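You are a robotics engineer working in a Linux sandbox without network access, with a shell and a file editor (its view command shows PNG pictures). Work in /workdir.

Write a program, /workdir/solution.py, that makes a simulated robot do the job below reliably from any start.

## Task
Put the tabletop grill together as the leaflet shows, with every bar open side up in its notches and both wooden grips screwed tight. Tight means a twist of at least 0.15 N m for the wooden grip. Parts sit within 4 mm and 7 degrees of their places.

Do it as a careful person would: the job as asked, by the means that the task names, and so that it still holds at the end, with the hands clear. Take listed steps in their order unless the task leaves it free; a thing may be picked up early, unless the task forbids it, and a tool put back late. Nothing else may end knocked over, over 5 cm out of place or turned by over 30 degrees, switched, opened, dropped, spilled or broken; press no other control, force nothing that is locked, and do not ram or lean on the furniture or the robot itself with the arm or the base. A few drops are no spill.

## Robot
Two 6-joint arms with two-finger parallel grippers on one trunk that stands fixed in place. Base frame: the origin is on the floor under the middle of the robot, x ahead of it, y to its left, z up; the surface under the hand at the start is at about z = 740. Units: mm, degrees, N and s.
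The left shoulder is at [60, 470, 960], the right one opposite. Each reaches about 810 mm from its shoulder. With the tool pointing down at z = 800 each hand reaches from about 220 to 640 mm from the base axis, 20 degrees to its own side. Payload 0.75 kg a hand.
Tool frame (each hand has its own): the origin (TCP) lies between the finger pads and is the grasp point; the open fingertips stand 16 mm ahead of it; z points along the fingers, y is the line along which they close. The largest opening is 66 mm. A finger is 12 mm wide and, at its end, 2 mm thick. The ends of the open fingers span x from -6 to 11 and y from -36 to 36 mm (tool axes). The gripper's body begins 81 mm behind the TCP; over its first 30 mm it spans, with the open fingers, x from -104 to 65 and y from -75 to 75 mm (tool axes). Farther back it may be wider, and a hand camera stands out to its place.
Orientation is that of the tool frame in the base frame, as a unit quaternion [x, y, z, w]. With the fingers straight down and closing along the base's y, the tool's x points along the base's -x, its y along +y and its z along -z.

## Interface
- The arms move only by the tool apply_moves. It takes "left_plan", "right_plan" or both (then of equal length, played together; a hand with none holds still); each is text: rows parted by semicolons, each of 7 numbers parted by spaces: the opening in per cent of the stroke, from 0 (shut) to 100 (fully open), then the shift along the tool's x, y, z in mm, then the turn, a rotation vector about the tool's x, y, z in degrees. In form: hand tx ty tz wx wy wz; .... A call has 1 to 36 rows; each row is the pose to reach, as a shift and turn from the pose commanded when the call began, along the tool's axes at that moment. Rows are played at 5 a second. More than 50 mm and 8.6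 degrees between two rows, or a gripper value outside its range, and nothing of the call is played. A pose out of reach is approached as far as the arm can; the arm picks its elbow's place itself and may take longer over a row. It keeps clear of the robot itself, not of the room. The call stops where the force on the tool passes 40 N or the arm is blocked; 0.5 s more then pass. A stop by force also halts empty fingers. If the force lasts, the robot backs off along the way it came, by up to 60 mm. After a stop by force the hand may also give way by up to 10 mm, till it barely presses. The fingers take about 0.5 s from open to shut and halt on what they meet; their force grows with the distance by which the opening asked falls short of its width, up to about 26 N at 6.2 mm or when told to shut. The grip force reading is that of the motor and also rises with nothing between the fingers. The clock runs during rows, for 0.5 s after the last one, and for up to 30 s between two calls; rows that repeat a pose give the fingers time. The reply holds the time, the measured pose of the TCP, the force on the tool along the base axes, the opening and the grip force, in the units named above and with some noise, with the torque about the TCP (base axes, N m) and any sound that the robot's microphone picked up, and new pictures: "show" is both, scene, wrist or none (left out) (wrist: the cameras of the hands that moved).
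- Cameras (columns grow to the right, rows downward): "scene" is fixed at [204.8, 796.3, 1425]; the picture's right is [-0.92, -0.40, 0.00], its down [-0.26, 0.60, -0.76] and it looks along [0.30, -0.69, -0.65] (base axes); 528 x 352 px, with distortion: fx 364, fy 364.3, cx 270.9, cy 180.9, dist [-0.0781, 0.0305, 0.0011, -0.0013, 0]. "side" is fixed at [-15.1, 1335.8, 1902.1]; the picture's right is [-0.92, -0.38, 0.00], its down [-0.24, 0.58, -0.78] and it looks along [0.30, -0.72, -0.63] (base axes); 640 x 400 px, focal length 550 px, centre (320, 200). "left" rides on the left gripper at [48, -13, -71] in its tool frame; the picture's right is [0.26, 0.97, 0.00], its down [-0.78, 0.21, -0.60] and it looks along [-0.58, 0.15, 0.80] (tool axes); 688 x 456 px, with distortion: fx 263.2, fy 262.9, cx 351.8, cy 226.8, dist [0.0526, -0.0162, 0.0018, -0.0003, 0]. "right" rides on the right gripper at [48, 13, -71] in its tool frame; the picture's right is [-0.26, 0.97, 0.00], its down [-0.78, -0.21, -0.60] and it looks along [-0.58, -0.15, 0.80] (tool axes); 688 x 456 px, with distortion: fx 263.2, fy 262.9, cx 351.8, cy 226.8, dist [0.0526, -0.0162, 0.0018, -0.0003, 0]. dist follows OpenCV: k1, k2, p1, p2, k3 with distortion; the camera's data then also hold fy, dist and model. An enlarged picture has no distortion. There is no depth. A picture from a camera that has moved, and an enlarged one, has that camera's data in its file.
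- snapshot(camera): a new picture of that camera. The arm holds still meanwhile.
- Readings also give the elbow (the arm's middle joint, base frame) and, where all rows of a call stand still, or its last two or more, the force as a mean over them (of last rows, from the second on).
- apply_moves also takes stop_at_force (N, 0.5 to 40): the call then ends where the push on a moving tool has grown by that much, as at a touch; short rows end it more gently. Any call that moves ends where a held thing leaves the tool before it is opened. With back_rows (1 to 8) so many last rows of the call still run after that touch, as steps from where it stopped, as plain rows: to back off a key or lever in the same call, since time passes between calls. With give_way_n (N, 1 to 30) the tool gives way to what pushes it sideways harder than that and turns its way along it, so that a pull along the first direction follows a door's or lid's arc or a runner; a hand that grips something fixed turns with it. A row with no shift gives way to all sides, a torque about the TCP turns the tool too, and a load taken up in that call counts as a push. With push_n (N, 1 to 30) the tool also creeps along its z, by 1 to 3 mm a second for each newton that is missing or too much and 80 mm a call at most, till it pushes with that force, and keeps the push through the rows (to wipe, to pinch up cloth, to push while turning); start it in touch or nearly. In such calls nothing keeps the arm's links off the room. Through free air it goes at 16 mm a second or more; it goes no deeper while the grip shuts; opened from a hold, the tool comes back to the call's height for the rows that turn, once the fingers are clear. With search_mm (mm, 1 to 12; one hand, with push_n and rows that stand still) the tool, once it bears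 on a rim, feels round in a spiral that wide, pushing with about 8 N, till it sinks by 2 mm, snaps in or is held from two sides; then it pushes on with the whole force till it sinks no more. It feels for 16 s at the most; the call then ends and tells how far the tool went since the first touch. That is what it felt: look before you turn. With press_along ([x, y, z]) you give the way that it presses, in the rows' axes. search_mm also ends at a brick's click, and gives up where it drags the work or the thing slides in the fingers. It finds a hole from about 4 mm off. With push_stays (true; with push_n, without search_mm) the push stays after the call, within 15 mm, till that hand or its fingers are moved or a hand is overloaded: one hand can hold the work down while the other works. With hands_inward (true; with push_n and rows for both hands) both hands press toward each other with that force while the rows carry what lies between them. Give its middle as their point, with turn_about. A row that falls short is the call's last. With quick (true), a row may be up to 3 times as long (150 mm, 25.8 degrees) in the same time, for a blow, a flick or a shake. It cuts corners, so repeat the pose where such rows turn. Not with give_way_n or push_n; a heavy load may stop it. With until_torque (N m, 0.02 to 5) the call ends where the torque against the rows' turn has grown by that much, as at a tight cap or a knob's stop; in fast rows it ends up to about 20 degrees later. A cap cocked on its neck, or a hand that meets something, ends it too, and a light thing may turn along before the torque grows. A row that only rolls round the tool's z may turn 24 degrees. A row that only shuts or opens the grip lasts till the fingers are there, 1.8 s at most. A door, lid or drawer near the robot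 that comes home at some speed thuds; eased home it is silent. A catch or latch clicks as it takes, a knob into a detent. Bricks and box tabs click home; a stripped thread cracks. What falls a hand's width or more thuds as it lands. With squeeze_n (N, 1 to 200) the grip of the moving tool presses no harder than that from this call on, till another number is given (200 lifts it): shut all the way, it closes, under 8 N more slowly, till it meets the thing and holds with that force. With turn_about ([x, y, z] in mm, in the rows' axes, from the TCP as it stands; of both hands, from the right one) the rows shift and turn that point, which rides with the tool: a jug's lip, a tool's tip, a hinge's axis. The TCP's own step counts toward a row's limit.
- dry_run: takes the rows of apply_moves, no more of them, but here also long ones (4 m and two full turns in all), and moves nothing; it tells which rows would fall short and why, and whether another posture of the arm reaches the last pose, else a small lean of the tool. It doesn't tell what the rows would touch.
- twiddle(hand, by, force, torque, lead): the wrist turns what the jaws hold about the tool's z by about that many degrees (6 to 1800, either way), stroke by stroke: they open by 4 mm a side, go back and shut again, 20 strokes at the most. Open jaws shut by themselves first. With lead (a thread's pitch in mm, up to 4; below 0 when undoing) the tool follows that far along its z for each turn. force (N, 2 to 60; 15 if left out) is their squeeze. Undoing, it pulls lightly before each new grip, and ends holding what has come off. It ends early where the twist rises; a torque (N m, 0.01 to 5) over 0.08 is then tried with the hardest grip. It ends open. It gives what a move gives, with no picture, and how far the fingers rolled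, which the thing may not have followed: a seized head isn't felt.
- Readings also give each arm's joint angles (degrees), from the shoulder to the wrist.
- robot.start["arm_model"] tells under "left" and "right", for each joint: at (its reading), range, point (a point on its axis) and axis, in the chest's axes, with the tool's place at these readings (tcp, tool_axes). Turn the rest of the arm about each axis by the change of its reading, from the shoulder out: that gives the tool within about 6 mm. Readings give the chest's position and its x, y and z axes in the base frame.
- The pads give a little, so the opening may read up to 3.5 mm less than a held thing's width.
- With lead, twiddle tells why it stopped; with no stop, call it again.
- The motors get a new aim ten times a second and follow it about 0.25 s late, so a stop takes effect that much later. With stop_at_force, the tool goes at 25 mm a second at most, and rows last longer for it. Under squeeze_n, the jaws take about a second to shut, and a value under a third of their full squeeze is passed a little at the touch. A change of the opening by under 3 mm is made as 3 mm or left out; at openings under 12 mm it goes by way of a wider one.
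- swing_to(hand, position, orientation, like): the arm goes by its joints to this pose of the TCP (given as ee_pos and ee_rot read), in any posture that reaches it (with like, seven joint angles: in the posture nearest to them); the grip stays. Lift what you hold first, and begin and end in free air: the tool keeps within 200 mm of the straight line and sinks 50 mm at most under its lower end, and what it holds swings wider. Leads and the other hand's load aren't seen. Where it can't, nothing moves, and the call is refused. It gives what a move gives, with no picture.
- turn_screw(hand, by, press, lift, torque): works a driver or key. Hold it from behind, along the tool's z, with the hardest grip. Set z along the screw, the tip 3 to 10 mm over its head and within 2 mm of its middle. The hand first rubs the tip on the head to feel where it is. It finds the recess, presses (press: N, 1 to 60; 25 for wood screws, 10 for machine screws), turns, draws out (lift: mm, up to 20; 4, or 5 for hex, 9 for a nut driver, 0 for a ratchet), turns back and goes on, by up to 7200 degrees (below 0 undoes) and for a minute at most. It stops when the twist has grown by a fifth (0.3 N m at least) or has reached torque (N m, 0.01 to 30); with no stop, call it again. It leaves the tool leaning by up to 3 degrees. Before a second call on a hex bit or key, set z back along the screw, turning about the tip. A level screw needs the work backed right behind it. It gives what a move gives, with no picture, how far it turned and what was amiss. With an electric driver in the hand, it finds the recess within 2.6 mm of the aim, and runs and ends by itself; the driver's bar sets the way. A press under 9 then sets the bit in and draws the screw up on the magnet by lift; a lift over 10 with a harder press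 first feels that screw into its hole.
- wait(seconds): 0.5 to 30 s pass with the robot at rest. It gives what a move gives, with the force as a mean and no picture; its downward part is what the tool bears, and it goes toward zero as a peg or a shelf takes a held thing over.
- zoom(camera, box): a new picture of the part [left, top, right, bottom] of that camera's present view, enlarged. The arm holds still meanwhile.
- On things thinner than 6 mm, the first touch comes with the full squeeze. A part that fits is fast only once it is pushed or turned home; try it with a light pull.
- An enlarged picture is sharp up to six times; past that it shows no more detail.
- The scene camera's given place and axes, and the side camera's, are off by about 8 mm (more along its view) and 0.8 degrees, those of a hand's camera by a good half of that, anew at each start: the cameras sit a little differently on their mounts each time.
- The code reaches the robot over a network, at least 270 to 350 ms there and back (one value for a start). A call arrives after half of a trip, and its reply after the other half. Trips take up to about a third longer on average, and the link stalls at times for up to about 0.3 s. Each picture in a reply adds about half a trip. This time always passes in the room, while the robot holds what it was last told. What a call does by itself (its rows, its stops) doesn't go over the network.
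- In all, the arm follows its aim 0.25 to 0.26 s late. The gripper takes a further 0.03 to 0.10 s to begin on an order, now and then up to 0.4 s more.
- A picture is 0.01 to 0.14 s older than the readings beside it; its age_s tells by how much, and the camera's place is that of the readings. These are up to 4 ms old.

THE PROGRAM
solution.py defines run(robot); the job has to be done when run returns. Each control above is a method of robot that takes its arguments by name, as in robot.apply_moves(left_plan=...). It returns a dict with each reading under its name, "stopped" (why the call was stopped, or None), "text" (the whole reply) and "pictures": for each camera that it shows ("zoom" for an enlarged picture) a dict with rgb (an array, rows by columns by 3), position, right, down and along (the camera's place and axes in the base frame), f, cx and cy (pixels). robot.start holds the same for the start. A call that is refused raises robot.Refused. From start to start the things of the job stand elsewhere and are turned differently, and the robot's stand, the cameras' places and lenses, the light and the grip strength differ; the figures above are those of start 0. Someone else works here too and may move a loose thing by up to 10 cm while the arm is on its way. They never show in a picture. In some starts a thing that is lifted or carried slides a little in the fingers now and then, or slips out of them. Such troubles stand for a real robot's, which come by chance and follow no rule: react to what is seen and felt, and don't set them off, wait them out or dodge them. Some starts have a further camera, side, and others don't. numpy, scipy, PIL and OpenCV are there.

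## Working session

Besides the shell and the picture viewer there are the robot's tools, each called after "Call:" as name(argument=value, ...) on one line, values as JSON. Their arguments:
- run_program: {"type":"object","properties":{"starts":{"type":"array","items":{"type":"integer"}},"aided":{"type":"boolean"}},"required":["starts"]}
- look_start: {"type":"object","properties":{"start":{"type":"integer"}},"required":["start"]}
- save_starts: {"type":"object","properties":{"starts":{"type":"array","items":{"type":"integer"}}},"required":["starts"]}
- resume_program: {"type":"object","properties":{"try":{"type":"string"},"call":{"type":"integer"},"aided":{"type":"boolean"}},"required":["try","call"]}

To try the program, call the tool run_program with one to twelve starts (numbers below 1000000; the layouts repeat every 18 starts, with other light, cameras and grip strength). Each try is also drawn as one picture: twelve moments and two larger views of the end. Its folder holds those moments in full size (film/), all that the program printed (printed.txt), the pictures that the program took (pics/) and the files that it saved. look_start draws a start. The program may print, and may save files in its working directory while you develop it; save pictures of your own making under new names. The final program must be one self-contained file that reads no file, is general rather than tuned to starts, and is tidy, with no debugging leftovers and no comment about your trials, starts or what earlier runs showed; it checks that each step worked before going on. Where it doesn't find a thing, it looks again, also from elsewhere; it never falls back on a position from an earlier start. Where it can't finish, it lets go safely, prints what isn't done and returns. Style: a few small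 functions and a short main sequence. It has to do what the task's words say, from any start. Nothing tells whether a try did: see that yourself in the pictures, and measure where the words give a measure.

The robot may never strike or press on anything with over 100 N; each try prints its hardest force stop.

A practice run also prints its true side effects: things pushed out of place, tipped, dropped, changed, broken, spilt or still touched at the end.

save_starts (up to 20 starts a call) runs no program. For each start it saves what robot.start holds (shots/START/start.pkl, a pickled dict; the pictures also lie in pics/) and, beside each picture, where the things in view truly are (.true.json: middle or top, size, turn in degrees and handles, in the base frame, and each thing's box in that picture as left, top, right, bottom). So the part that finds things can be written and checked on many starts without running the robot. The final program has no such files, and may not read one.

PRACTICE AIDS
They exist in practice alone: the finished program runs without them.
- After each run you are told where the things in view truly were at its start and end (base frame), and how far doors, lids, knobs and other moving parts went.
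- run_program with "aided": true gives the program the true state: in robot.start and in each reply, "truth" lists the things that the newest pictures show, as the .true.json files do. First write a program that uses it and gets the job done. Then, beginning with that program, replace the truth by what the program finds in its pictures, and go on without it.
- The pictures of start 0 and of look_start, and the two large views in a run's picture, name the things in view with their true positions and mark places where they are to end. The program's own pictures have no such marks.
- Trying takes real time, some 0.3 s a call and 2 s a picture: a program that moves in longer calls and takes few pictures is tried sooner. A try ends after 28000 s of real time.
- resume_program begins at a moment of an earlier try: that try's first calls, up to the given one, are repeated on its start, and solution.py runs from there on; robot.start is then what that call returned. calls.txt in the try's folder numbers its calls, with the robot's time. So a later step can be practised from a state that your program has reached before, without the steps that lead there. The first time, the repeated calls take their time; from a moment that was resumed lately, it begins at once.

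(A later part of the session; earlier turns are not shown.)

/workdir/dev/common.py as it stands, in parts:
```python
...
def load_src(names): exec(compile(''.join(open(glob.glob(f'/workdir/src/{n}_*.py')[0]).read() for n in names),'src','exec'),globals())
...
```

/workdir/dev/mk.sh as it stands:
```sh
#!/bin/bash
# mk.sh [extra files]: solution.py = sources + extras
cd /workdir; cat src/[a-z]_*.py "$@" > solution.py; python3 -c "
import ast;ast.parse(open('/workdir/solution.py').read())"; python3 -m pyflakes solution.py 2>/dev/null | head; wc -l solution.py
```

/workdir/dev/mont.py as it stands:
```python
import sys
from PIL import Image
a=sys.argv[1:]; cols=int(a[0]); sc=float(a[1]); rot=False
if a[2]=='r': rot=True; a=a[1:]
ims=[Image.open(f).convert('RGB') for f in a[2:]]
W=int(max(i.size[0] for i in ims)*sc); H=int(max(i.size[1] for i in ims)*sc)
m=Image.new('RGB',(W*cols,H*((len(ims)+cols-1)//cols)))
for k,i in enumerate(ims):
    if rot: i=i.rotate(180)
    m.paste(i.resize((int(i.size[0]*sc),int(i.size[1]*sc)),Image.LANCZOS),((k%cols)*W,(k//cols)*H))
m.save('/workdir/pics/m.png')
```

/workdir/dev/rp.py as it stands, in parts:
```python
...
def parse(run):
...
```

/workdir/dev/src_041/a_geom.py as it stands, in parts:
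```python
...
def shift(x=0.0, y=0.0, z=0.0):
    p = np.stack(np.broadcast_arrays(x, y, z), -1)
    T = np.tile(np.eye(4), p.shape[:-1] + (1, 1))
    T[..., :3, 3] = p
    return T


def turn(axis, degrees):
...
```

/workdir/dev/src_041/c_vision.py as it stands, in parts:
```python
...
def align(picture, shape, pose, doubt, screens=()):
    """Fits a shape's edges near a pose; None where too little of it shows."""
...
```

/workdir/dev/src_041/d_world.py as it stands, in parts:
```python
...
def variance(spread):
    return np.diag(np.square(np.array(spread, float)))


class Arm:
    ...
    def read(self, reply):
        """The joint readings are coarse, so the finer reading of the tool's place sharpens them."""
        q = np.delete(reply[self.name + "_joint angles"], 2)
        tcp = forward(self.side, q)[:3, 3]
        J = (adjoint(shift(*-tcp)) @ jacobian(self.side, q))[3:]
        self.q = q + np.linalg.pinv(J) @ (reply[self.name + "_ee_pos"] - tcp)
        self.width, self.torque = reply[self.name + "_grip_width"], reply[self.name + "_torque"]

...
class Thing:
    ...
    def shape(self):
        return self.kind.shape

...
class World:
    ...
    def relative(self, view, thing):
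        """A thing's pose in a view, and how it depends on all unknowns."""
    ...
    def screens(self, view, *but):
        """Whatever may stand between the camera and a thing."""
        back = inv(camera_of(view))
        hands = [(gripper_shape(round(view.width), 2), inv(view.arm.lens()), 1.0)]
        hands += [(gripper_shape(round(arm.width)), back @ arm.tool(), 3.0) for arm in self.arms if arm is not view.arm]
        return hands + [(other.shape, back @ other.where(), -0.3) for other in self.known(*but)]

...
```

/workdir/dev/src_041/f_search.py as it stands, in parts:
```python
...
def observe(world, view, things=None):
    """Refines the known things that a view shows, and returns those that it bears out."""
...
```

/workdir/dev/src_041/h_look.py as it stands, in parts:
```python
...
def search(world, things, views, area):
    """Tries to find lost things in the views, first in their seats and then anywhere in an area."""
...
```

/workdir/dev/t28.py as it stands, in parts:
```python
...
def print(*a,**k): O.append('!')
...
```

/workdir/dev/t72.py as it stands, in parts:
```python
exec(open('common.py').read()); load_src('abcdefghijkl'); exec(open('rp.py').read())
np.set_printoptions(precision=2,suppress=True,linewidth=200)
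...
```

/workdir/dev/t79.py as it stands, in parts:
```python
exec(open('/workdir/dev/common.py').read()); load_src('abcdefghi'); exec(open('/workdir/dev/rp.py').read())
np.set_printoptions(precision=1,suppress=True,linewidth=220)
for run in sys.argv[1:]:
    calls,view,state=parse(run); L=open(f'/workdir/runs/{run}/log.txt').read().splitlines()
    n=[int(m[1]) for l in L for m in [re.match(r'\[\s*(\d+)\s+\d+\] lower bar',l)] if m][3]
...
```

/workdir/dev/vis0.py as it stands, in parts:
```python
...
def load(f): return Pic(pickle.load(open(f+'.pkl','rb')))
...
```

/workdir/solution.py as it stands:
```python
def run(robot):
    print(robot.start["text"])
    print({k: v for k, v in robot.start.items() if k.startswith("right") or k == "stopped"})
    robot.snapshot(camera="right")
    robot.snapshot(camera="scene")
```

Call:
resume_program(try="042_start223", call=860)

```text
start 223: the program ran to its end; ended at 1762 s after 2 calls; force stops 0; side effects: br grip0 on the floor; picture: runs/044_start223/film.png
truly, at the start (base frame, mm): grill firebox middle [424.0, 80.0, 787.0], turned 175.0 degrees; grill bar middle [338.0, 504.0, 761.0], turned -81.0 degrees; grill bar middle [342.0, 474.0, 761.0], turned -81.0 degrees; grill bar middle [347.0, 444.0, 761.0], turned -81.0 degrees; grill bar middle [351.0, 415.0, 761.0], turned -81.0 degrees; grill bar middle [356.0, 385.0, 761.0], turned -81.0 degrees; grill bar middle [360.0, 355.0, 761.0], turned -81.0 degrees; grill bar middle [364.0, 326.0, 761.0], turned -81.0 degrees; notched bearer middle [400.0, -151.0, 766.0], turned 0.0 degrees; notched bearer middle [400.0, -189.0, 766.0], turned 0.0 degrees; grease gutter middle [400.0, -231.0, 756.0], turned 0.0 degrees; coal pan middle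 [315.0, -328.0, 767.0], turned -6.0 degrees; grease cup middle [468.0, -305.0, 765.0], turned -90.0 degrees; wooden grip middle [525.0, -280.0, 773.0], turned -90.0 degrees; wooden grip middle [513.0, -353.0, 762.0], turned -159.0 degrees; grill parts board middle [400.0, -245.0, 750.0], turned -90.0 degrees
truly, at the end (base frame, mm): grill firebox middle [402.0, 105.0, 787.0], turned -147.0 degrees; grill bar middle [337.0, 41.0, 845.0], turned -146.0 degrees; grill bar middle [363.0, 57.0, 845.0], turned -146.0 degrees; grill bar middle [388.0, 74.0, 845.0], turned -146.0 degrees; grill bar middle [461.0, 125.0, 845.0], turned -146.0 degrees; grill bar middle [437.0, 107.0, 845.0], turned -146.0 degrees; grill bar middle [412.0, 90.0, 845.0], turned -146.0 degrees; grill bar middle [488.0, 139.0, 845.0], turned -146.0 degrees; notched bearer middle [440.0, 49.0, 830.0], turned 33.0 degrees; notched bearer middle [384.0, 133.0, 830.0], turned -146.0 degrees; grease gutter middle [364.0, 164.0, 826.0], turned -147.0 degrees; coal pan middle [410.0, 90.0, 808.0], turned -147.0 degrees; grease cup middle [359.0, 170.0, 776.0], turned -5.0 degrees; wooden grip middle [90.0, -291.0, 14.0], turned -52.0 degrees; wooden grip middle [542.0, 198.0, 784.0], turned -132.0 degrees; tabletop grill leaflet middle [753.0, 100.0, 873.0], turned -93.0 degrees
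time: 1760.8
left_ee_pos: [545.0, 201.5, 889.7]
left_ee_rot: [0.825, -0.565, 0.017, 0.022]
left_ft_force: [-3.1, 1.7, -1.5]
left_torque: [-0.02, -0.21, 0.0]
left_grip_width: 66.0
left_grasp_force: 0.0
left_joint angles: [28.0, 44.2, 0.0, 54.2, 2.8, 79.9, 138.6]
left_elbow: [282.1, 352.1, 1133.0]
right_ee_pos: [245.8, -58.3, 836.1]
right_ee_rot: [-0.167, 0.985, 0.025, -0.017]
right_ft_force: [1.8, 4.0, 0.9]
right_torque: [-0.2, 0.17, 0.0]
right_grip_width: 0.0
right_grasp_force: 26.3
right_joint angles: [64.3, 28.2, 0.0, 94.3, 3.8, 56.4, 42.9]
right_elbow: [144.0, -295.1, 1196.0]
right joints allow a turn about the tool's z of: [130.0, -210.0]
chest position: [0.0, 0.2, 959.9]
chest axes: [[1.0, 0.0, 0.0], [0.0, 1.0, 0.0], [0.0, 0.0, 1.0]]
stopped in row 5 (right hand): the held thing left the tool; the commanded pose is now the measured one
{'stopped': 'stopped in row 5 (right hand): the held thing left the tool; the commanded pose is now the measured one', 'right_ee_pos': [245.8, -58.3, 836.1], 'right_ee_rot': [-0.167, 0.985, 0.025, -0.017], 'right_ft_force': [1.8, 4.0, 0.9], 'right_torque': [-0.2, 0.17, 0.0], 'right_grip_width': 0.0, 'right_grasp_force': 26.3, 'right_joint angles': [64.3, 28.2, 0.0, 94.3, 3.8, 56.4, 42.9], 'right_elbow': [144.0, -295.1, 1196.0], "right joints allow a turn about the tool's z of": [130.0, -210.0]}
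```

```bash
cd /workdir; dev/mk.sh >/dev/null; cmp solution.py dev/solution_042.py; ls runs/044_start223/pics | head; cd runs/044_start223/pics; python3 /workdir/dev/mont.py 2 1.0 *.png
```

```text
915_right.json
915_right.png
916_scene.json
916_scene.png
```

View /workdir/pics/m.png

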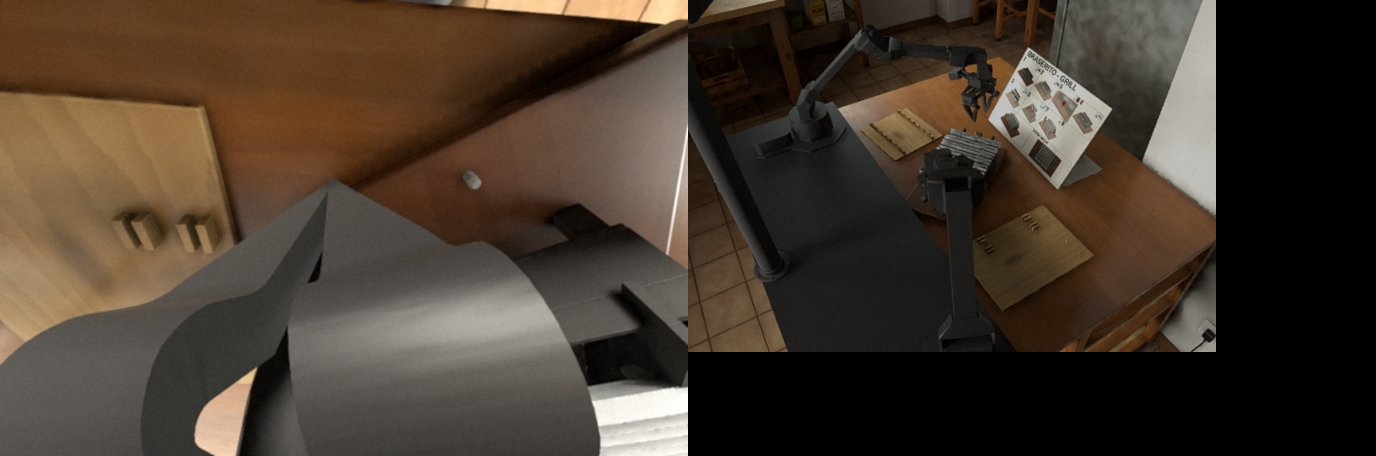

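```bash
cd /workdir; python3 - <<'EOF'
import glob,re,os
rows=[]
for f in sorted(glob.glob('runs/0[23]*/log.txt')+glob.glob('runs/04*/log.txt')):
    d=os.path.dirname(f)
    L=open(f,errors='ignore').read().splitlines()
    cur=None
    for i,l in enumerate(L):
        m=re.search(r'\] pick (\w+) c=\[([^\]]*)\]',l)
        if m: cur=(m.group(1),m.group(2),i)
        if ('TROUBLE' in l and ('left the tool' in l or 'slipped out' in l)) and cur:
            nm=cur[0]
            nxt=next((x for x in L[i:] if ('verified True '  in x) or 'END '+nm in x),'')
            end=next((x for x in L if 'END '+nm+' ' in x),'')
            m=re.search(r'c=\[([^\]]*)\].*tilt=([\d.]+)',nxt)
            row=re.search(r'row (\d+)',l)
            rows.append((d[5:],nm,cur[1],row and row.group(1),m and m.groups(),'seat' in end))
import collections
print(len(rows),collections.Counter(re.sub(r'\d','',r[1]) for r in rows))
for r in rows:
    if r[1].startswith(('grip','cup')): print(r)
EOF
```

```text
43 Counter({'bar': 19, 'grip': 14, 'bearer': 4, 'pan': 3, 'gutter': 3})
('023_start57', 'grip15', ' 664.1 -339.2  774.6', '12', (' 575.8 -172.7  762.5', '89.0'), True)
('027_start96', 'grip16', ' 528.  -437.9  774.3', '8', (' 558.1 -325.5  774. ', '0.5'), True)
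('033_start130', 'grip16', ' 488.6 -352.7  774.2', '11', (' 525.5 -283.5  761.8', '90.0'), True)
('033_start140', 'grip15', ' 587.2 -431.   774. ', '6', (' 589.4 -402.7  773.6', '0.1'), True)
('033_start141', 'grip16', ' 443.2 -386.1  775. ', '8', (' 418.4 -294.1  761.9', '89.9'), True)
('035_start154', 'grip16', '509.8 417.  773.1', '1', ('438.6 232.  786.4', '0.7'), True)
('035_start154', 'grip16', '509.8 417.  773.1', '1', ('438.6 232.  786.4', '0.7'), True)
('035_start154', 'grip16', '509.8 417.  773.1', '1', ('438.6 232.  786.4', '0.7'), True)
('036_start169', 'grip16', ' 511.4 -353.5  762.2', '13', ('456.1 402.1 769.1', '22.5'), False)
('036_start171', 'grip16', ' 516.2 -439.2  774. ', '8', ('418.1 159.  784.5', '0.4'), True)
('036_start176', 'grip16', ' 513.4 -486.6  762.8', '5', (' 541.5 -492.2  762.7', '91.2'), True)
('037_start190', 'grip16', ' 467.5 -307.3  773.4', '1', ('419.  -95.  785.1', '0.1'), True)
('040_start179', 'grip15', '478.6 334.  765.4', '8', ('472.3 332.1 765.5', '0.2'), True)
('041_start203', 'grip15', '466.8  69.7 766.3', '11', ('469.7  74.8 753.6', '90.0'), True)
```

```bash
cd /workdir; cat dev/rp.py; ls dev | tr '\n' ' '; ls shots | tr '\n' ' '; ls runs | tr '\n' ' '; df -h . | tail -1
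```

```text
# offline replay of the pictures of a run, with poses from its log
import re
def parse(run):
    d=f'/workdir/runs/{run}/'; s=int(run.split('start')[1])
    calls=[int(l.split()[0]) for l in open(d+'calls.txt') if l.split()[-1] in('snapshot','zoom')]
    files=[f for f in sorted(glob.glob(d+'pics/*.json'),key=lambda f:int(f.split('/')[-1].split('_')[0])) if not f.split('/')[-1].startswith('000') and 'true' not in f]
    assert len(calls)==len(files),(len(calls),len(files))
    L=open(d+'log.txt').read().splitlines()
    who={int(m[1]):m[2] for l in L for m in [re.search(r'see (\d+) (\w+)',l)] if m}
    start=pickle.load(open(f'/workdir/shots/{s}/start.pkl','rb'))
    arms=[Arm(n,start) for n in('left','right')]
    kinds=[BOX,PARTS_BOARD,BAR_RACK]+[k for k in LEAFLET_ORDER for _ in k.seats]
    w=World(None,arms,[Thing(k) for k in kinds]); w.board.kind=PARTS_BOARD._replace(shape=BOARD,tint=ANY_COLOUR); w.rack.kind=BAR_RACK._replace(shape=RACK,tint=ANY_COLOUR)
    def view(n):
        f=files[calls.index(n)]; data=json.load(open(f)); data['rgb']=cv2.imread(f[:-4]+'png')[...,::-1].copy()
        a=arms[(who.get(n) or f.split('_')[-1][:-5])=='right']
        v=View(Picture(data,a.cast),a,inverse(a.side,shift(*-a.bias)@a.given_tool(data)),66); v.picture.n=n; return v
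    def state(n):
        for a in arms:
            a.q=HOME.copy(); a.errors=np.array(next(m[1] for l in L for m in [re.search(r'\] '+a.name+r' \[(.*)\]',l)] if m).split(),float)
            w.doubt[a.slot,a.slot]=a.first_doubt()*0.03
        for t in w.things: t.pose=None
        for l in L:
            m=re.match(r'\[\s*(\d+)\s+\d+\] (FOUND|relocated|PUT|pick) [a-z]+(\d+) c=\[(.*?)\] yaw=(\S+) tilt=(\S+)',l)
            if m and (int(m[1])<n or m[2]=='FOUND'):
                t=w.things[int(m[3])]
                if float(m[6])<10 and m[2]!='pick':
                    w.put(t,shift(*map(float,m[4].split()))@turn('z',float(m[5]))@shift(*-t.shape.middle),(.02,.02,.5,2,2,.05) if not t.kind.grasps else SEATED)
                else: t.pose=None
        w.table=np.concatenate([carry(b.pose,b.shape.corners)[:,:2] for b in w.things[:3] if b.pose is not None]); w.barriers=leaflet_room(w.box); w.table=np.concatenate([w.table,w.table*(0,1)+(float(next(l for l in L if '] edge ' in l).split()[-1]),0)])
        return w
    return calls,view,state
NOTES.md ba0.py cal.pkl close_run.py common.py drop.py e1.py e2.py e3.py e4.py e5.py e6.py fb0.py fing.py fits.pkl hooks.py hunt0.pkl hunt1.pkl lay.py lg.sh lib0.py lp.py mk.sh mkresume.py mont.py p1.py parts0.py plot.py resume.py rolled.py rp.py solution_042.py src_018 src_019 src_020 src_023 src_025 src_026 src_028 src_029 src_030 src_033 src_035 src_036 src_037 src_041 state.py sub.py survey_only.py survey_run.py sv.py sv2.py t.py t1.py t10.py t11.py t12.py t13.py t14.py t15.py t16.py t17.py t18.py t19.py t2.py t20.py t21.py t22.py t23.py t24.py t25.py t26.py t27.py t28.py t29.py t3.py t30.py t31.py t32.py t33.py t34.py t35.py t36.py t37.py t38.py t39.py t4.py t40.py t41.py t42.py t43.py t44.py t45.py t46.py t47.py t48.py t49.py t5.py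 t50.py t51.py t52.py t53.py t54.py t55.py t56.py t57.py t58.py t59.py t6.py t60.py t61.py t62.py t63.py t64.py t65.py t65b.py t66.py t67.py t68.py t69.py t6b.py t7.py t70.py t71.py t72.py t73.py t74.py t75.py t76.py t77.py t78.py t79.py t8.py t_roll.py vis0.py x1.py x2.py x3.py 0 1 10 108 11 111 112 114 115 117 12 122 123 13 14 15 16 162 163 164 166 168 17 170 173 175 177 178 179 183 187 19 190 194 2 21 216 222 223 27 3 30 34 36 38 39 4 40 41 42 43 44 46 49 5 50 51 53 54 57 6 60 63 64 68 69 7 71 72 73 75 77 8 81 82 85 87 9 002_start0 003_start0 004_start0 005_start12 006_start0 007_start11 008_start11 008_start12 009_start11 010_start0 010_start1 010_start2 010_start3 010_start4 010_start5 010_start6 010_start7 010_start8 011_start10 011_start13 011_start14 011_start15 011_start16 011_start17 011_start9 012_start15 012_start16 012_start9 013_start11 014_start11 015_start11 015_start29 016_start1 016_start11 016_start9 017_start1 017_start11 017_start9 018_start19 018_start21 018_start27 018_start30 018_start34 018_start36 020_start38 020_start39 020_start40 020_start41 020_start42 020_start43 020_start44 020_start46 020_start49 020_start50 020_start51 020_start53 022_start11 023_start54 023_start57 023_start60 023_start63 023_start64 023_start68 023_start69 023_start71 025_start72 025_start73 025_start75 025_start77 025_start81 025_start82 025_start85 025_start87 027_start104 027_start105 027_start106 027_start90 027_start93 027_start94 027_start96 027_start99 028_start93 029_start93 030_start108 030_start111 030_start112 030_start114 030_start115 030_start117 030_start122 030_start123 032_start108 032_start111 032_start112 032_start115 032_start57 032_start64 032_start93 032_start99 033_start126 033_start128 033_start129 033_start130 033_start132 033_start133 033_start135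 033_start139 033_start140 033_start141 034_start128 035_start145 035_start147 035_start149 035_start151 035_start152 035_start154 035_start155 035_start156 035_start160 035_start161 036_start162 036_start165 036_start166 036_start167 036_start168 036_start169 036_start171 036_start172 036_start174 036_start176 037_start163 037_start164 037_start170 037_start173 037_start175 037_start177 037_start178 037_start179 037_start183 037_start187 037_start190 037_start194 039_start179 040_start179 041_start195 041_start197 041_start199 041_start200 041_start203 041_start206 042_start216 042_start217 042_start218 042_start219 042_start220 042_start221 042_start222 042_start223 042_start224 042_start225 042_start226 042_start227 044_start223 /dev/vda        252G  8.1G   74G  10% /
```

```bash
cd /workdir; cat dev/mkresume.py; cat dev/common.py; cat dev/mk.sh; sed -n 1,200p src/b_shapes.py
```

```text
# mkresume.py RUN call: writes dev/resume.py, which takes up the job with the state that the log had at that call
import re,sys
L=open(f'/workdir/runs/{sys.argv[1]}/log.txt').read().splitlines(); n=int(sys.argv[2]); S={}; tight=set(); last=None
for l in L:
    m=re.match(r'\[\s*(\d+)\s+\d+\] (FOUND|relocated|PUT|pick|VERIFY|verified True|SCREWED True|DRAGGED)\s*(?:[a-z]+(\d+))?(?: ?c=\[(.*?)\] yaw=(\S+) tilt=(\S+))?',l)
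    if not m or int(m[1])>n: continue
    if m[3]: last=int(m[3])
    if m[2]=='SCREWED True': tight.add(last)
    if m[4]: S[last]=([float(v) for v in m[4].split()],float(m[5]),float(m[6]) if m[2]!='pick' else 99)
E={a:[float(v) for v in next(m[1] for l in L for m in [re.search(r'\] '+a+r' \[(.*)\]',l)] if m).split()] for a in('left','right')}
edge=float(next(l for l in L if '] edge ' in l).split()[-1])
open('/workdir/dev/resume.py','w').write(f'''

def _run(robot):
    start = dict(robot.wait(seconds=0.5)); start["pictures"] = {{a: robot.snapshot(camera=a)["pictures"][a] for a in ("left", "right")}}
    arms = [Arm(name, start) for name in ("left", "right")]
    kinds = [BOX, PARTS_BOARD._replace(shape=BOARD, tint=ANY_COLOUR), BAR_RACK._replace(shape=RACK, tint=ANY_COLOUR)] + [kind for kind in LEAFLET_ORDER for _ in kind.seats]
    w = World(robot, arms, [Thing(kind) for kind in kinds]); STATE["world"] = w; STATE["t"] = 0; LIMIT[0] = start["time"] + 1200
    for a in arms:
        a.errors = np.array({E}[a.name]); w.doubt[a.slot, a.slot] = a.first_doubt() * 0.03
    for i, (c, yaw, tilt) in {S}.items():
        t = w.things[i]; t.last = tuple(c[:2]); t.tight = i in {sorted(tight)}
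        if tilt < 10: w.put(t, shift(*c) @ turn("z", yaw) @ shift(*-t.shape.middle), SEATED if t.kind.grasps else (.02, .02, .5, 2, 2, .05))
    c = np.concatenate([carry(b.pose, b.shape.corners)[:, :2] for b in w.things[:3]]); w.table = np.concatenate([c, c * (0, 1) + ({edge}, 0)]); w.barriers = leaflet_room(w.box)
    for a in arms: swing(w, a, HOME)
    inspect(w)
    for stage in range(len(LEAFLET_ORDER)):
        if missing(w, LEAFLET_ORDER[:stage + 1]): assemble(w, LEAFLET_ORDER[:stage + 1])
    retire(w)
''')
import pickle,glob,json,sys,time,os
def load_src(names): exec(compile(''.join(open(glob.glob(f'/workdir/src/{n}_*.py')[0]).read() for n in names),'src','exec'),globals())
def dsurvey(s):
    f=glob.glob(f'/workdir/runs/*_start{s}/survey.pkl')[0]; L=pickle.load(open(f,'rb'))
    for e in L: e[1]['rgb']=cv2.imdecode(e[1]['rgb'],1)
    return L
def truths(s):
    seen={}
    for f in glob.glob(f'/workdir/shots/{s%18}/pics/*.true.json'):
        for t in json.load(open(f))['things']: seen[(t['name'],tuple(t['centre']))]=t
    return [seen[k] for k in sorted(seen)]
def campose(p):
    T=shift(*p['position']); T[:3,:3]=Rotation.from_matrix(np.column_stack([p['right'],p['down'],p['along']])).as_matrix(); return T
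def overlay(pic,items,gain=1.5,text=''):
    im=np.ascontiguousarray((255*(pic.rgb/255.)**(1/gain)).astype(np.uint8))
    for k,(sh,M,scr) in enumerate(items):
        for u in pic.project(carry(M,sh.points[visible(pic,sh,M,scr)])): cv2.circle(im,tuple(np.round(u*16).astype(int)),12,[(0,255,0),(0,255,255),(255,0,255)][k%3],-1,cv2.LINE_AA,4)
    cv2.putText(im,text,(4,im.shape[0]-8),0,.6,(255,255,0),2)
    return im
def montage(ims,cols=2,sc=1,path='/workdir/pics/m.png'):
    ims=[cv2.resize(i,None,fx=sc,fy=sc,interpolation=cv2.INTER_AREA if sc<1 else cv2.INTER_CUBIC) for i in ims]
    H=max(i.shape[0] for i in ims);W=max(i.shape[1] for i in ims); m=np.zeros((H*((len(ims)+cols-1)//cols),W*cols,3),np.uint8)
    for k,i in enumerate(ims): m[k//cols*H:,k%cols*W:][:i.shape[0],:i.shape[1]]=i
    cv2.imwrite(path,m[...,::-1])
STARTS=[0,1,2,3,4,5,6,7,8,9,10,13,14,15,16,17]
os.system('rm -f /workdir/pics/m.png')
#!/bin/bash
# mk.sh [extra files]: solution.py = sources + extras
cd /workdir; cat src/[a-z]_*.py "$@" > solution.py; python3 -c "
import ast;ast.parse(open('/workdir/solution.py').read())"; python3 -m pyflakes solution.py 2>/dev/null | head; wc -l solution.py
# ---------------------------------------------------------------- shapes

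def block(xs, ys, zs):
    return np.column_stack(grid(xs, ys, zs)).astype(float)


def prism(outline, ends, axis):
    return np.concatenate([np.insert(np.array(outline, float), axis, end, 1) for end in ends])


def circle(x, y, z, radius, count=24):
    a = np.linspace(0, 2 * np.pi, count + 1)
    return np.column_stack([x + radius * np.cos(a), y + radius * np.sin(a), np.full(count + 1, z)])


def lathe(x, y, profile, count=24):
    return np.concatenate([circle(x, y, z, radius, count)[1:] for radius, z in profile])


def mirrored(solids, axis):
    return solids + [s * np.where(np.arange(3) == axis, -1, 1) for s in solids]


def skin(solids, spacing):
    """Points spread over the edges and faces of convex solids."""
    points = []
    for solid in solids:
        for triangle in solid[ConvexHull(solid).simplices]:
            n = int(norm(triangle - np.roll(triangle, 1, 0), axis=1).max() / spacing * 1.5) + 1
            points.append(np.array([(i, j, n - i - j) for i in range(n + 1) for j in range(n + 1 - i)]) @ triangle / n)
    corners = np.concatenate(solids)
    points = np.concatenate(points)
    return np.concatenate([corners, points[np.unique(np.round(points / spacing), axis=0, return_index=True)[1]]])


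def facets(corners):
    """The planes of a convex solid, and its edges as rows of two ends and two normals."""
    hull = ConvexHull(corners)
    normals, edges = hull.equations[:, :3], []
    for i, k in np.ndindex(hull.neighbors.shape):
        j = hull.neighbors[i, k]
        if i < j and normals[i] @ normals[j] < 0.9999:
            edges.append([*corners[np.delete(hull.simplices[i], k)], normals[i], normals[j]])
    return np.unique(hull.equations.round(5) + 0.0, axis=0), edges


class Shape:
    """A union of convex solids with sample points on its edges and drawn lines, those of rare directions first."""

    def __init__(self, solids, lines=(), spacing=4.0, outlined=None):
        self.solids, self.lines = solids, list(lines)
        planes, edges = zip(*map(facets, solids))
        self.planes, self.firsts = np.concatenate(planes), np.cumsum([0] + [len(p) for p in planes[:-1]])
        self.corners = np.concatenate(solids)
        self.low, self.high = self.corners.min(0), self.corners.max(0)
        self.middle, self.radius = (self.low + self.high) / 2, norm(self.high - self.low) / 2
        drawn = [[a, b, np.zeros(3), np.zeros(3)] for line in lines for a, b in zip(line, line[1:])]
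        edges = np.array(sum(edges[:outlined], drawn))
        counts = np.maximum(1, np.round(norm(edges[:, 1] - edges[:, 0], axis=1) / spacing)).astype(int)
        a, b, n1, n2 = np.repeat(edges, counts, 0).transpose(1, 0, 2)
        points = a + (b - a) * np.concatenate([(np.arange(n) + 0.5) / n for n in counts])[:, None]
        along, smooth = unit(b - a), (n1 * n2).sum(1) > 0.8
        buried = np.mean([self.distance(points + 0.3 * (np.cos(t) * n1 + np.sin(t) * np.cross(along, n1))) < 0
                          for t in (np.arange(16) + 0.5) * np.pi / 8], 0)
        keep = np.flatnonzero((buried < np.where(smooth, 0.55, 0.43)) | ~n1.any(1))
        common = (along[keep] @ (along[keep].T @ along[keep]) * along[keep]).sum(1)
        keep = keep[np.argsort(RANDOM.random(len(keep)) * common ** 0.7)]
        self.points, self.along, self.n1, self.n2, self.smooth = (v[keep] for v in (points, along, n1, n2, smooth))

    def skin(self):
        return skin(self.solids, 5)

    def heights(self, points):
        return points @ self.planes[:, :3].T + self.planes[:, 3]

    def distance(self, points):
        """About how far points lie outside the shape; negative inside."""
        return np.maximum.reduceat(self.heights(points), self.firsts, -1).min(-1)

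    def hides(self, points, eye, grow=-0.12):
        height = self.heights(points)
        rise = self.heights(eye) - height
        rise[abs(rise) < 1e-9] = 1e-9
        t = (grow - height) / rise
        enter = np.maximum.reduceat(np.where(rise < 0, t, 0), self.firsts, 1)
        leave = np.minimum.reduceat(np.where(rise > 0, t, 1), self.firsts, 1)
        return (np.maximum(enter, 0) < np.minimum(leave, 1)).any(1)

    def seen_from(self, eye):
        """Indices of the edge points that show; a rounded surface has an edge only on its outline."""
        ray = eye - self.points
        shown = np.flatnonzero(~self.smooth | ((ray * self.n1).sum(1) * (ray * self.n2).sum(1) < 0))
        return shown[~self.hides(self.points[shown], eye)]


def tray(x, y, floor, top, wall):
    return ([block((-x, x), (-y, y), floor)] + mirrored([block((-x, x), (y - wall, y), (floor[1], top))], 1)
            + mirrored([block((x - wall, x), (wall - y, y - wall), (floor[1], top))], 0))


def firebox_shape():
    """Origin: on the table under the middle of the board, which stands on feet. The ring is toward -y."""
    end = tray(122, 72, (46, 50), 95, 3)[:3] + mirrored([block((-40, 40), (39, 42), (50, 57))], 1)
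    half = [block((119, 122), (-69, 69), (50, 80)), block((86.5, 89.5), (-20, 20), (50, 57)),
            prism([(-47.4, 80), (47.4, 80), (47.4, 92), (44.4, 95), (-44.4, 95), (-47.4, 92)], (119, 122), 0),
            block((90, 109.3), (-102.8, -72), (75.3, 78.3)), block((90, 109.3), (-102.8, -100), (78.3, 85)),
            block((90, 109.3), (-75, -72), (78.3, 85)), block((106.5, 109.3), (-100, -75), (78.3, 85))]
    half += mirrored([prism([(52.6, 80), (69, 80), (69, 95), (55.6, 95), (52.6, 92)], (119, 122), 0),
                      block((105, 119), (55, 69), (17, 46))], 1)
    box = [s + (0, 17.5, 0) for s in end + mirrored(half, 0)]
    board = [block((-1, 1), (-1, 1), (0, 5)), block((-190, 190), (-102.5, 102.5), (5, 17)), lathe(0, -78.5, [(20.8, 17), (20.8, 26)])]
    studs = mirrored([lathe(168, 0, [(3, 17), (3, 29.5)], 12)], 0)
    return Shape(board + box + studs, [circle(0, -78.5, 26, 17.7)])


def bearer_shape():
    teeth = [prism([(x, 28), (x + 30, 28), (x + 21, 37), (x + 9, 37)], (-2, 2), 1) for x in range(-90, 90, 30)]
    ends = mirrored([prism([(90, 28), (130, 28), (130, 37), (99, 37)], (-2, 2), 1)], 0)
    return Shape([block((-117.5, 117.5), (-2, 2), (0, 8.3)), block((-130, 130), (-2, 2), (8.3, 28))] + teeth + ends)


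def bar_shape():
    flank, wall = [(0, 0), (8, 8), (6.7, 8.5), (0, 1.8)], [(8, 8), (8, 17.5), (6.7, 17.5), (6.7, 8.5)]
    lugs = mirrored([prism([(38.3, 1), (47, 1), (47, -1), (44, -4.3), (38.3, -4.3)], (-1.2, 1.2), 1)], 0)
    return Shape(mirrored([prism(flank, (-88, 88), 0), prism(wall, (-88, 88), 0)], 1) + lugs, spacing=3)


def board_shape():
    holders = [block((68, 92), (y + 2.9 * s, y + 8.6 * s), (8, 19.5)) for y in (56, 94) for s in (1, -1)]
    pegs = [lathe(125, y, [(2.3, 8), (2.3, 16)], 12) for y in (-35, -85)]
    return Shape([block((-160, 160), (-112.5, 112.5), (0, 8))] + mirrored(holders, 0) + pegs, outlined=1)


def rack_shape():
    teeth = [prism([(y, 14.5), (y + 30, 14.5), (y + 22.5, 22), (y + 7.5, 22)], (56, 64), 0) for y in range(-90, 90, 30)]
    teeth += mirrored([prism([(90, 14.5), (106, 14.5), (106, 22), (97.5, 22)], (56, 64), 0)], 1)
    rails = mirrored([block((56, 64), (-106, 106), (8, 14.5))] + teeth, 0)
    return Shape([block((-105, 105), (-112.5, 112.5), (0, 8))] + rails, outlined=1)


def gripper_solids(width):
    sections = [(16, -1, 9, 0, 2), (-36, -21, 19, 5, 25), (-50, -27, 32, 7, 30), (-81, -27, 24, 7, 30)]
    finger = np.concatenate([block((x0, x1), (width / 2 + y0, width / 2 + y1), [z]) for z, x0, x1, y0, y1 in sections])
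    return mirrored([finger], 1) + [
        block((-27, 24), (-75, 75), (-111, -81)), block((-32, 32), (-35, 35), (-215, -111)),
        prism([(-104, -95), (-62, -113), (-72, -136), (-114, -118)], (-23, 23), 1),
        prism([(40, -76), (60, -62), (72, -80), (52, -94)], (-27, 27), 1)]


def finger_shape():
    """The clear edges of the open fingers, which show how the hand camera sits on its mount."""
    ends = [((7.3, 33.2, 15.8), (0.7, 33, 15.7)), ((-1.5, 33.2, 13.6), (-25.7, 40.1, -47.7)),
            ((1, 35.5, -4.7), (-15.8, 40.2, -50.1)), ((3, 35.7, -5.7), (9.1, 39.3, -39.1)),
            ((9.2, 35.6, 14.3), (17.2, 54.8, -28.4))]
    return Shape(gripper_solids(66)[3:4], mirrored([np.linspace(a, b, 2) for a, b in ends], 1), 1.5)


FIREBOX, BEARER, BAR, BOARD, RACK = firebox_shape(), bearer_shape(), bar_shape(), board_shape(), rack_shape()
PAN = Shape(tray(85, 37.5, (0, 2), 19.5, 2) + [block((-18.5, 18.5), (-2.8, 2.8), (2, 37.5))], spacing=3)
GUTTER = Shape(tray(105, 11, (0, 1.6), 16.5, 1.6), [circle(0, 0, 1.6, 3.7, 40)], 3)
CUP = Shape([lathe(0, 0, [(14.5, 0), (16.3, 0.8), (17, 2.5), (17, 34)])], [circle(0, 0, 34, 14.3)], 2)
GRIP = Shape([lathe(0, 0, [(11, 0), (11, 12)]),
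              lathe(0, 0, [(11, 12), (13, 13.8), (13.8, 16.5), (13.8, 45), (13.1, 47.5), (11.3, 49.3), (8.8, 50)])], spacing=2)
```

```bash
cd /workdir; grep -a -A3 "\] pick \(gutter\|bearer\|bar\|pan\)" runs/037_start163/log.txt | head -0; cat > dev/t80.py <<'EOF'
exec(open('/workdir/dev/common.py').read()); load_src('abcdefghij'); exec(open('/workdir/dev/rp.py').read())
out=[]
for run in sys.argv[2:]:
    calls,view,state=parse(run); L=open(f'/workdir/runs/{run}/log.txt').read().splitlines()
    for i,l in enumerate(L):
        m=re.match(r'\[\s*(\d+)\s+\d+\] pick ([a-z]+)(\d+) c=\[(.*?)\] yaw=(\S+) tilt=(\S+)',l)
        if not m or m[2] not in('gutter','bearer','bar','pan') or float(m[6])>10: continue
        see=next(x for x in L[i:] if ' see ' in x); n=int(re.search(r'see (\d+)',see)[1])
        if m[2]+m[3]+':' not in see: continue
        if m[2]=='bar' and RANDOM.random()<0.5: continue
        w=state(int(m[1])); t=w.things[int(m[3])]; v=view(n)
        w.put(t,shift(*map(float,m[4].split()))@turn('z',float(m[5]))@shift(*-t.shape.middle),(1,1,2,4,4,2))
        observe(w,v); observe(w,v)
        pose,G=w.relative(v,t); doubt=variance((.5,.5,1,2,2,1)); scr=w.screens(v,t); row=[]
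        for x in range(-100,101,10):
            f=align(v.picture,t.shape,pose@shift(x),doubt,scr)
            row.append((f.count,f.quality) if f else (0,0))
        out.append((run,n,m[2],np.array(row)))
        print(run,n,m[2],row[10][0],' '.join(f'{q:.2f}' for c,q in row),flush=True)
pickle.dump(out,open(sys.argv[1],'wb'))
EOF
python3 dev/t80.py /tmp/a.pkl 037_start163 037_start164 037_start170 037_start173 037_start175 037_start177 > /tmp/a.txt 2>&1 &
python3 dev/t80.py /tmp/b.pkl 037_start178 037_start179 037_start183 037_start187 037_start190 037_start194 > /tmp/b.txt 2>&1; wait; cat /tmp/a.txt | cut -c5-; tail -3 /tmp/b.txt
```

```text
start163 91 pan 291 0.16 0.27 0.34 0.33 0.35 0.40 0.48 0.55 0.59 0.66 0.81 0.68 0.68 0.62 0.59 0.60 0.57 0.63 0.60 0.53 0.47
start163 174 gutter 258 0.82 0.84 0.87 0.88 0.89 0.80 0.73 0.75 0.79 0.80 0.97 0.82 0.74 0.69 0.67 0.64 0.62 0.57 0.51 0.49 0.48
start163 253 bearer 173 0.63 0.81 0.73 0.63 0.74 0.65 0.67 0.75 0.72 0.70 0.77 0.65 0.58 0.63 0.56 0.55 0.57 0.52 0.51 0.48 0.46
start163 290 bearer 174 0.67 0.88 0.72 0.73 0.89 0.70 0.70 0.82 0.74 0.73 0.86 0.68 0.65 0.76 0.66 0.66 0.69 0.59 0.59 0.61 0.55
start163 376 bar 322 0.52 0.72 0.64 0.71 0.71 0.66 0.64 0.64 0.63 0.62 0.63 0.61 0.57 0.56 0.53 0.50 0.60 0.43 0.38 0.33 0.29
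start163 517 bar 316 0.39 0.49 0.42 0.53 0.59 0.60 0.64 0.66 0.74 0.78 0.84 0.85 0.86 0.87 0.86 0.86 0.87 0.88 0.92 0.91 0.91
start163 622 bar 346 0.42 0.39 0.43 0.59 0.52 0.56 0.58 0.63 0.66 0.90 0.80 0.76 0.77 0.77 0.76 0.74 0.72 0.68 0.70 0.69 0.65
start164 157 pan 314 0.48 0.52 0.51 0.53 0.54 0.59 0.60 0.65 0.70 0.93 0.93 0.81 0.69 0.66 0.51 0.48 0.45 0.40 0.40 0.38 0.33
start164 238 gutter 334 0.50 0.50 0.53 0.54 0.62 0.65 0.69 0.78 0.74 0.84 0.97 0.84 0.85 0.82 0.80 0.79 0.79 0.91 0.92 0.90 0.89
start164 291 bearer 173 0.89 0.88 0.89 0.91 0.94 0.91 0.85 0.89 0.86 0.86 0.92 0.84 0.78 0.79 0.74 0.71 0.69 0.66 0.64 0.61 0.58
start164 327 bearer 200 0.85 0.91 0.80 0.76 0.80 0.82 0.74 0.84 0.79 0.75 0.84 0.78 0.73 0.79 0.72 0.69 0.69 0.64 0.64 0.63 0.57
start164 402 bar 371 0.30 0.34 0.37 0.40 0.45 0.49 0.52 0.56 0.58 0.64 0.68 0.67 0.67 0.65 0.65 0.63 0.64 0.63 0.60 0.63 0.59
start164 488 bar 396 0.31 0.35 0.49 0.53 0.57 0.62 0.55 0.74 0.65 0.83 0.73 0.89 0.74 0.75 0.75 0.77 0.80 0.79 0.79 0.80 0.94
start164 555 bar 357 0.39 0.40 0.46 0.49 0.54 0.59 0.63 0.68 0.72 0.86 0.84 0.83 0.86 0.84 0.86 0.84 0.86 0.87 0.86 0.83 0.82
start170 181 pan 340 0.46 0.50 0.52 0.55 0.50 0.51 0.57 0.58 0.59 0.87 0.90 0.87 0.63 0.58 0.50 0.45 0.44 0.40 0.40 0.35 0.32
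start170 259 gutter 236 0.46 0.47 0.51 0.55 0.60 0.70 0.65 0.67 0.70 0.79 0.98 0.77 0.73 0.71 0.87 0.89 0.87 0.83 0.75 0.70 0.73
start170 305 bearer 170 0.44 0.53 0.44 0.45 0.57 0.50 0.50 0.66 0.58 0.57 0.79 0.64 0.60 0.72 0.62 0.58 0.64 0.60 0.57 0.61 0.58
start170 345 bearer 190 0.68 0.79 0.63 0.54 0.76 0.66 0.62 0.80 0.69 0.65 0.81 0.62 0.59 0.68 0.60 0.57 0.56 0.51 0.50 0.50 0.45
start170 394 bar 299 0.38 0.43 0.51 0.57 0.49 0.66 0.71 0.77 0.81 0.87 0.95 0.93 0.94 0.94 0.93 0.94 0.93 0.91 0.82 0.79 0.78
start170 495 bar 382 0.36 0.40 0.45 0.49 0.53 0.56 0.60 0.64 0.70 0.74 0.78 0.79 0.79 0.76 0.77 0.77 0.75 0.75 0.72 0.77 0.70
start170 526 bar 261 0.37 0.39 0.48 0.47 0.53 0.58 0.61 0.65 0.77 0.76 0.90 0.81 0.79 0.80 0.92 0.94 0.86 0.84 0.80 0.90 0.87
start170 589 bar 379 0.39 0.42 0.47 0.53 0.57 0.59 0.65 0.70 0.72 0.79 0.85 0.83 0.84 0.85 0.82 0.83 0.86 0.82 0.84 0.83 0.79
start170 617 bar 426 0.57 0.55 0.56 0.54 0.55 0.57 0.58 0.58 0.62 0.61 0.63 0.56 0.52 0.49 0.46 0.45 0.42 0.37 0.35 0.32 0.31
start173 92 pan 284 0.55 0.47 0.60 0.61 0.58 0.59 0.65 0.60 0.63 0.92 0.91 0.91 0.66 0.60 0.51 0.46 0.42 0.40 0.37 0.27 0.27
start173 169 gutter 255 0.78 0.79 0.81 0.84 0.85 0.79 0.73 0.75 0.76 0.80 0.95 0.78 0.73 0.69 0.67 0.64 0.59 0.56 0.50 0.46 0.46
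start173 212 bearer 197 0.61 0.72 0.61 0.58 0.75 0.67 0.67 0.79 0.69 0.63 0.75 0.67 0.66 0.66 0.58 0.58 0.54 0.50 0.49 0.47 0.44
start173 242 bearer 174 0.74 0.84 0.71 0.75 0.85 0.72 0.72 0.83 0.73 0.72 0.82 0.70 0.71 0.70 0.58 0.60 0.62 0.52 0.54 0.51 0.46
start173 316 bar 471 0.50 0.51 0.55 0.60 0.64 0.67 0.71 0.72 0.78 0.81 0.87 0.88 0.88 0.87 0.87 0.87 0.90 0.91 0.90 0.90 0.90
start173 420 bar 272 0.76 0.82 0.91 0.93 0.95 0.96 0.95 0.96 0.97 0.97 0.98 0.90 0.84 0.77 0.74 0.70 0.65 0.59 0.53 0.49 0.44
start173 525 bar 390 0.89 0.93 0.95 0.96 0.96 0.98 0.97 0.97 0.97 0.97 0.99 0.92 0.86 0.81 0.76 0.71 0.65 0.60 0.54 0.50 0.44
start175 169 pan 304 0.55 0.57 0.57 0.50 0.53 0.53 0.49 0.54 0.60 0.60 0.71 0.59 0.55 0.45 0.39 0.36 0.33 0.27 0.31 0.25 0.21
start175 250 gutter 273 0.77 0.80 0.82 0.83 0.77 0.70 0.71 0.74 0.76 0.80 0.95 0.80 0.73 0.72 0.68 0.62 0.58 0.56 0.51 0.47 0.49
start175 294 bearer 185 0.66 0.77 0.73 0.69 0.76 0.69 0.70 0.79 0.75 0.72 0.79 0.71 0.67 0.69 0.64 0.64 0.64 0.53 0.57 0.54 0.54
start175 326 bearer 182 0.69 0.85 0.76 0.70 0.84 0.73 0.67 0.81 0.78 0.73 0.84 0.73 0.66 0.71 0.63 0.61 0.64 0.57 0.53 0.50 0.49
start175 477 bar 431 0.86 0.84 0.86 0.85 0.85 0.86 0.85 0.85 0.86 0.85 0.83 0.78 0.73 0.66 0.63 0.61 0.57 0.56 0.49 0.48 0.42
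start175 511 bar 345 0.63 0.64 0.64 0.65 0.68 0.71 0.71 0.73 0.72 0.72 0.73 0.68 0.62 0.61 0.57 0.53 0.50 0.47 0.43 0.38 0.35
start175 546 bar 383 0.36 0.42 0.46 0.51 0.59 0.58 0.65 0.70 0.75 0.79 0.83 0.83 0.86 0.88 0.87 0.88 0.88 0.89 0.91 0.91 0.90
start175 676 bar 350 0.68 0.67 0.65 0.63 0.67 0.68 0.70 0.71 0.68 0.71 0.70 0.65 0.61 0.56 0.54 0.52 0.47 0.42 0.39 0.36 0.31
start177 162 pan 299 0.58 0.58 0.62 0.57 0.58 0.46 0.52 0.62 0.65 0.79 0.84 0.83 0.60 0.53 0.47 0.39 0.24 0.26 0.22 0.24 0.19
start177 240 gutter 266 0.85 0.86 0.88 0.88 0.90 0.73 0.74 0.76 0.79 0.81 1.00 0.84 0.74 0.72 0.68 0.64 0.59 0.55 0.51 0.46 0.47
start177 277 bearer 192 0.62 0.78 0.70 0.57 0.69 0.62 0.66 0.73 0.69 0.67 0.77 0.68 0.63 0.67 0.60 0.58 0.59 0.49 0.53 0.50 0.46
start177 314 bearer 179 0.72 0.92 0.76 0.70 0.86 0.70 0.74 0.88 0.76 0.70 0.87 0.72 0.62 0.74 0.62 0.56 0.66 0.58 0.52 0.57 0.53
start177 399 bar 260 0.43 0.49 0.54 0.59 0.65 0.69 0.73 0.77 0.82 0.89 0.98 0.96 0.95 0.90 0.88 0.86 0.87 0.84 0.84 0.80 0.74
start177 524 bar 311 0.41 0.46 0.50 0.55 0.60 0.63 0.67 0.75 0.81 0.85 0.91 0.92 0.90 0.92 0.91 0.90 0.90 0.89 0.87 0.86 0.85
start177 558 bar 311 0.42 0.47 0.52 0.57 0.61 0.67 0.71 0.79 0.83 0.89 0.95 0.94 0.96 0.96 0.95 0.94 0.93 0.92 0.92 0.89 0.88
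037_start194 620 bar 309 0.30 0.33 0.36 0.39 0.43 0.46 0.51 0.56 0.60 0.62 0.68 0.66 0.65 0.66 0.66 0.64 0.65 0.66 0.65 0.63 0.66
037_start194 654 bar 273 0.50 0.51 0.55 0.57 0.57 0.57 0.58 0.59 0.59 0.60 0.62 0.58 0.55 0.53 0.52 0.49 0.49 0.46 0.45 0.45 0.42
037_start194 758 bar 401 0.26 0.36 0.32 0.35 0.40 0.44 0.61 0.54 0.57 0.74 0.65 0.78 0.66 0.66 0.67 0.68 0.85 0.69 0.85 0.72 0.80
```

```bash
cd /workdir; head -12 runs/042_start216/printed.txt; sed -n 305,345p runs/042_start216/calls.txt | tr '\n' ';'; python3 - <<'EOF'
import pickle,numpy as np
D=pickle.load(open('/tmp/a.pkl','rb'))+pickle.load(open('/tmp/b.pkl','rb'))
print(len(D))
for base in (0.4,0.5):
  print('base',base)
  for k in ('pan','gutter','bearer','bar'):
    R=[]
    for run,n,nm,row in D:
        if nm!=k: continue
        e=row[:,0]*(row[:,1]-base); t=e[9:12].max()
        far=np.r_[e[:8],e[13:]]
        R.append((far.max()/t, e[[4,7,13,16]]/t))
    print(k,len(R),'false ratio',np.sort([r[0] for r in R]).round(2)[-6:],'\n  at -60,-30,30,60 worst', np.sort([max(r[1][0],r[1][3]) for r in R]).round(2)[::max(1,len(R)//10)], np.sort([max(r[1][1],r[1][2]) for r in R]).round(2)[::max(1,len(R)//10)])
EOF
```

```text
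A step failed: the fingers have met something over the grease gutter
A step failed: the grease gutter has moved
A step failed: the fingers cannot get at the grease gutter
A step failed: no grease gutter could be taken to its place
A step failed: the grease gutter has moved
A step failed: the grease gutter has moved
A step failed: the grease gutter has moved
A step failed: the grease gutter has moved
A step failed: stopped in row 14 (right hand): the held thing left the tool; the commanded pose is now the measured one
A step failed: the fingers cannot get at the grease gutter
A step failed: the fingers cannot get at the grease gutter
A step failed: the fingers cannot get at the grease gutter
305 668.2 s apply_moves;306 669.5 s wait;307 669.8 s zoom;308 676.2 s apply_moves;309 680.2 s apply_moves;310 681.5 s wait;311 681.8 s snapshot;312 684.4 s apply_moves;313 685.5 s apply_moves;314 686.4 s apply_moves;315 687.5 s apply_moves;316 688.5 s apply_moves;317 689.5 s apply_moves;318 693.6 s apply_moves;319 694.8 s apply_moves;320 697.0 s apply_moves;321 698.6 s apply_moves;322 703.9 s apply_moves;323 706.9 s apply_moves;324 713.2 s apply_moves;325 716.2 s apply_moves;326 717.5 s wait;327 717.8 s snapshot;328 719.5 s wait;329 719.8 s zoom;330 722.5 s apply_moves;331 723.5 s apply_moves;332 724.5 s apply_moves;333 725.5 s apply_moves;334 726.5 s apply_moves;335 727.5 s apply_moves;336 728.5 s apply_moves;337 729.6 s apply_moves;338 730.6 s apply_moves;339 731.8 s apply_moves;340 737.2 s apply_moves;341 742.2 s apply_moves;342 743.5 s wait;343 743.9 s snapshot;344 749.3 s apply_moves;345 750.6 s wait;100
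base 0.4
pan 13 false ratio [0.41 0.41 0.44 0.45 0.46 0.54] 
  at -60,-30,30,60 worst [0.13 0.14 0.15 0.18 0.2  0.21 0.22 0.22 0.23 0.25 0.26 0.27 0.27] [0.23 0.29 0.32 0.35 0.36 0.38 0.39 0.41 0.41 0.44 0.45 0.46 0.54]
gutter 13 false ratio [0.63 0.64 0.65 0.66 0.68 0.77] 
  at -60,-30,30,60 worst [-0.    0.43  0.43  0.45  0.45  0.46  0.46  0.46  0.47  0.5   0.5   0.5
  0.64] [0.01 0.41 0.53 0.57 0.59 0.59 0.62 0.63 0.63 0.63 0.65 0.68 0.77]
bearer 24 false ratio [0.89 0.89 0.92 0.96 0.96 0.99] 
  at -60,-30,30,60 worst [0.55 0.57 0.62 0.64 0.66 0.67 0.69 0.71 0.73 0.74 0.76 0.82] [0.69 0.76 0.8  0.82 0.83 0.83 0.85 0.85 0.87 0.89 0.92 0.96]
bar 50 false ratio [0.88 0.93 0.96 0.97 1.07 1.2 ] 
  at -60,-30,30,60 worst [0.05 0.49 0.53 0.56 0.58 0.59 0.61 0.63 0.66 0.68] [0.58 0.71 0.75 0.77 0.79 0.81 0.82 0.83 0.84 0.87]
base 0.5
pan 13 false ratio [0.26 0.26 0.28 0.29 0.33 0.41] 
  at -60,-30,30,60 worst [-0.04 -0.03 -0.    0.01  0.02  0.05  0.06  0.08  0.09  0.12  0.13  0.15
  0.18] [0.02 0.12 0.16 0.18 0.21 0.23 0.24 0.26 0.26 0.27 0.29 0.33 0.41]
gutter 13 false ratio [0.54 0.55 0.57 0.57 0.59 0.69] 
  at -60,-30,30,60 worst [-0.19  0.22  0.34  0.37  0.37  0.41  0.42  0.42  0.43  0.43  0.44  0.44
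  0.55] [-0.23  0.1   0.4   0.41  0.47  0.5   0.51  0.52  0.53  0.54  0.57  0.57
  0.69]
bearer 24 false ratio [0.86 0.87 0.9  0.91 0.96 0.99] 
  at -60,-30,30,60 worst [0.26 0.39 0.51 0.55 0.61 0.62 0.64 0.66 0.68 0.69 0.73 0.74] [0.5  0.63 0.74 0.76 0.77 0.82 0.83 0.85 0.85 0.86 0.9  0.96]
bar 50 false ratio [0.85 0.86 0.88 0.89 1.28 1.62] 
  at -60,-30,30,60 worst [-0.35  0.38  0.45  0.53  0.56  0.59  0.61  0.63  0.66  0.71] [0.01 0.63 0.71 0.75 0.76 0.78 0.8  0.81 0.82 0.85]
```

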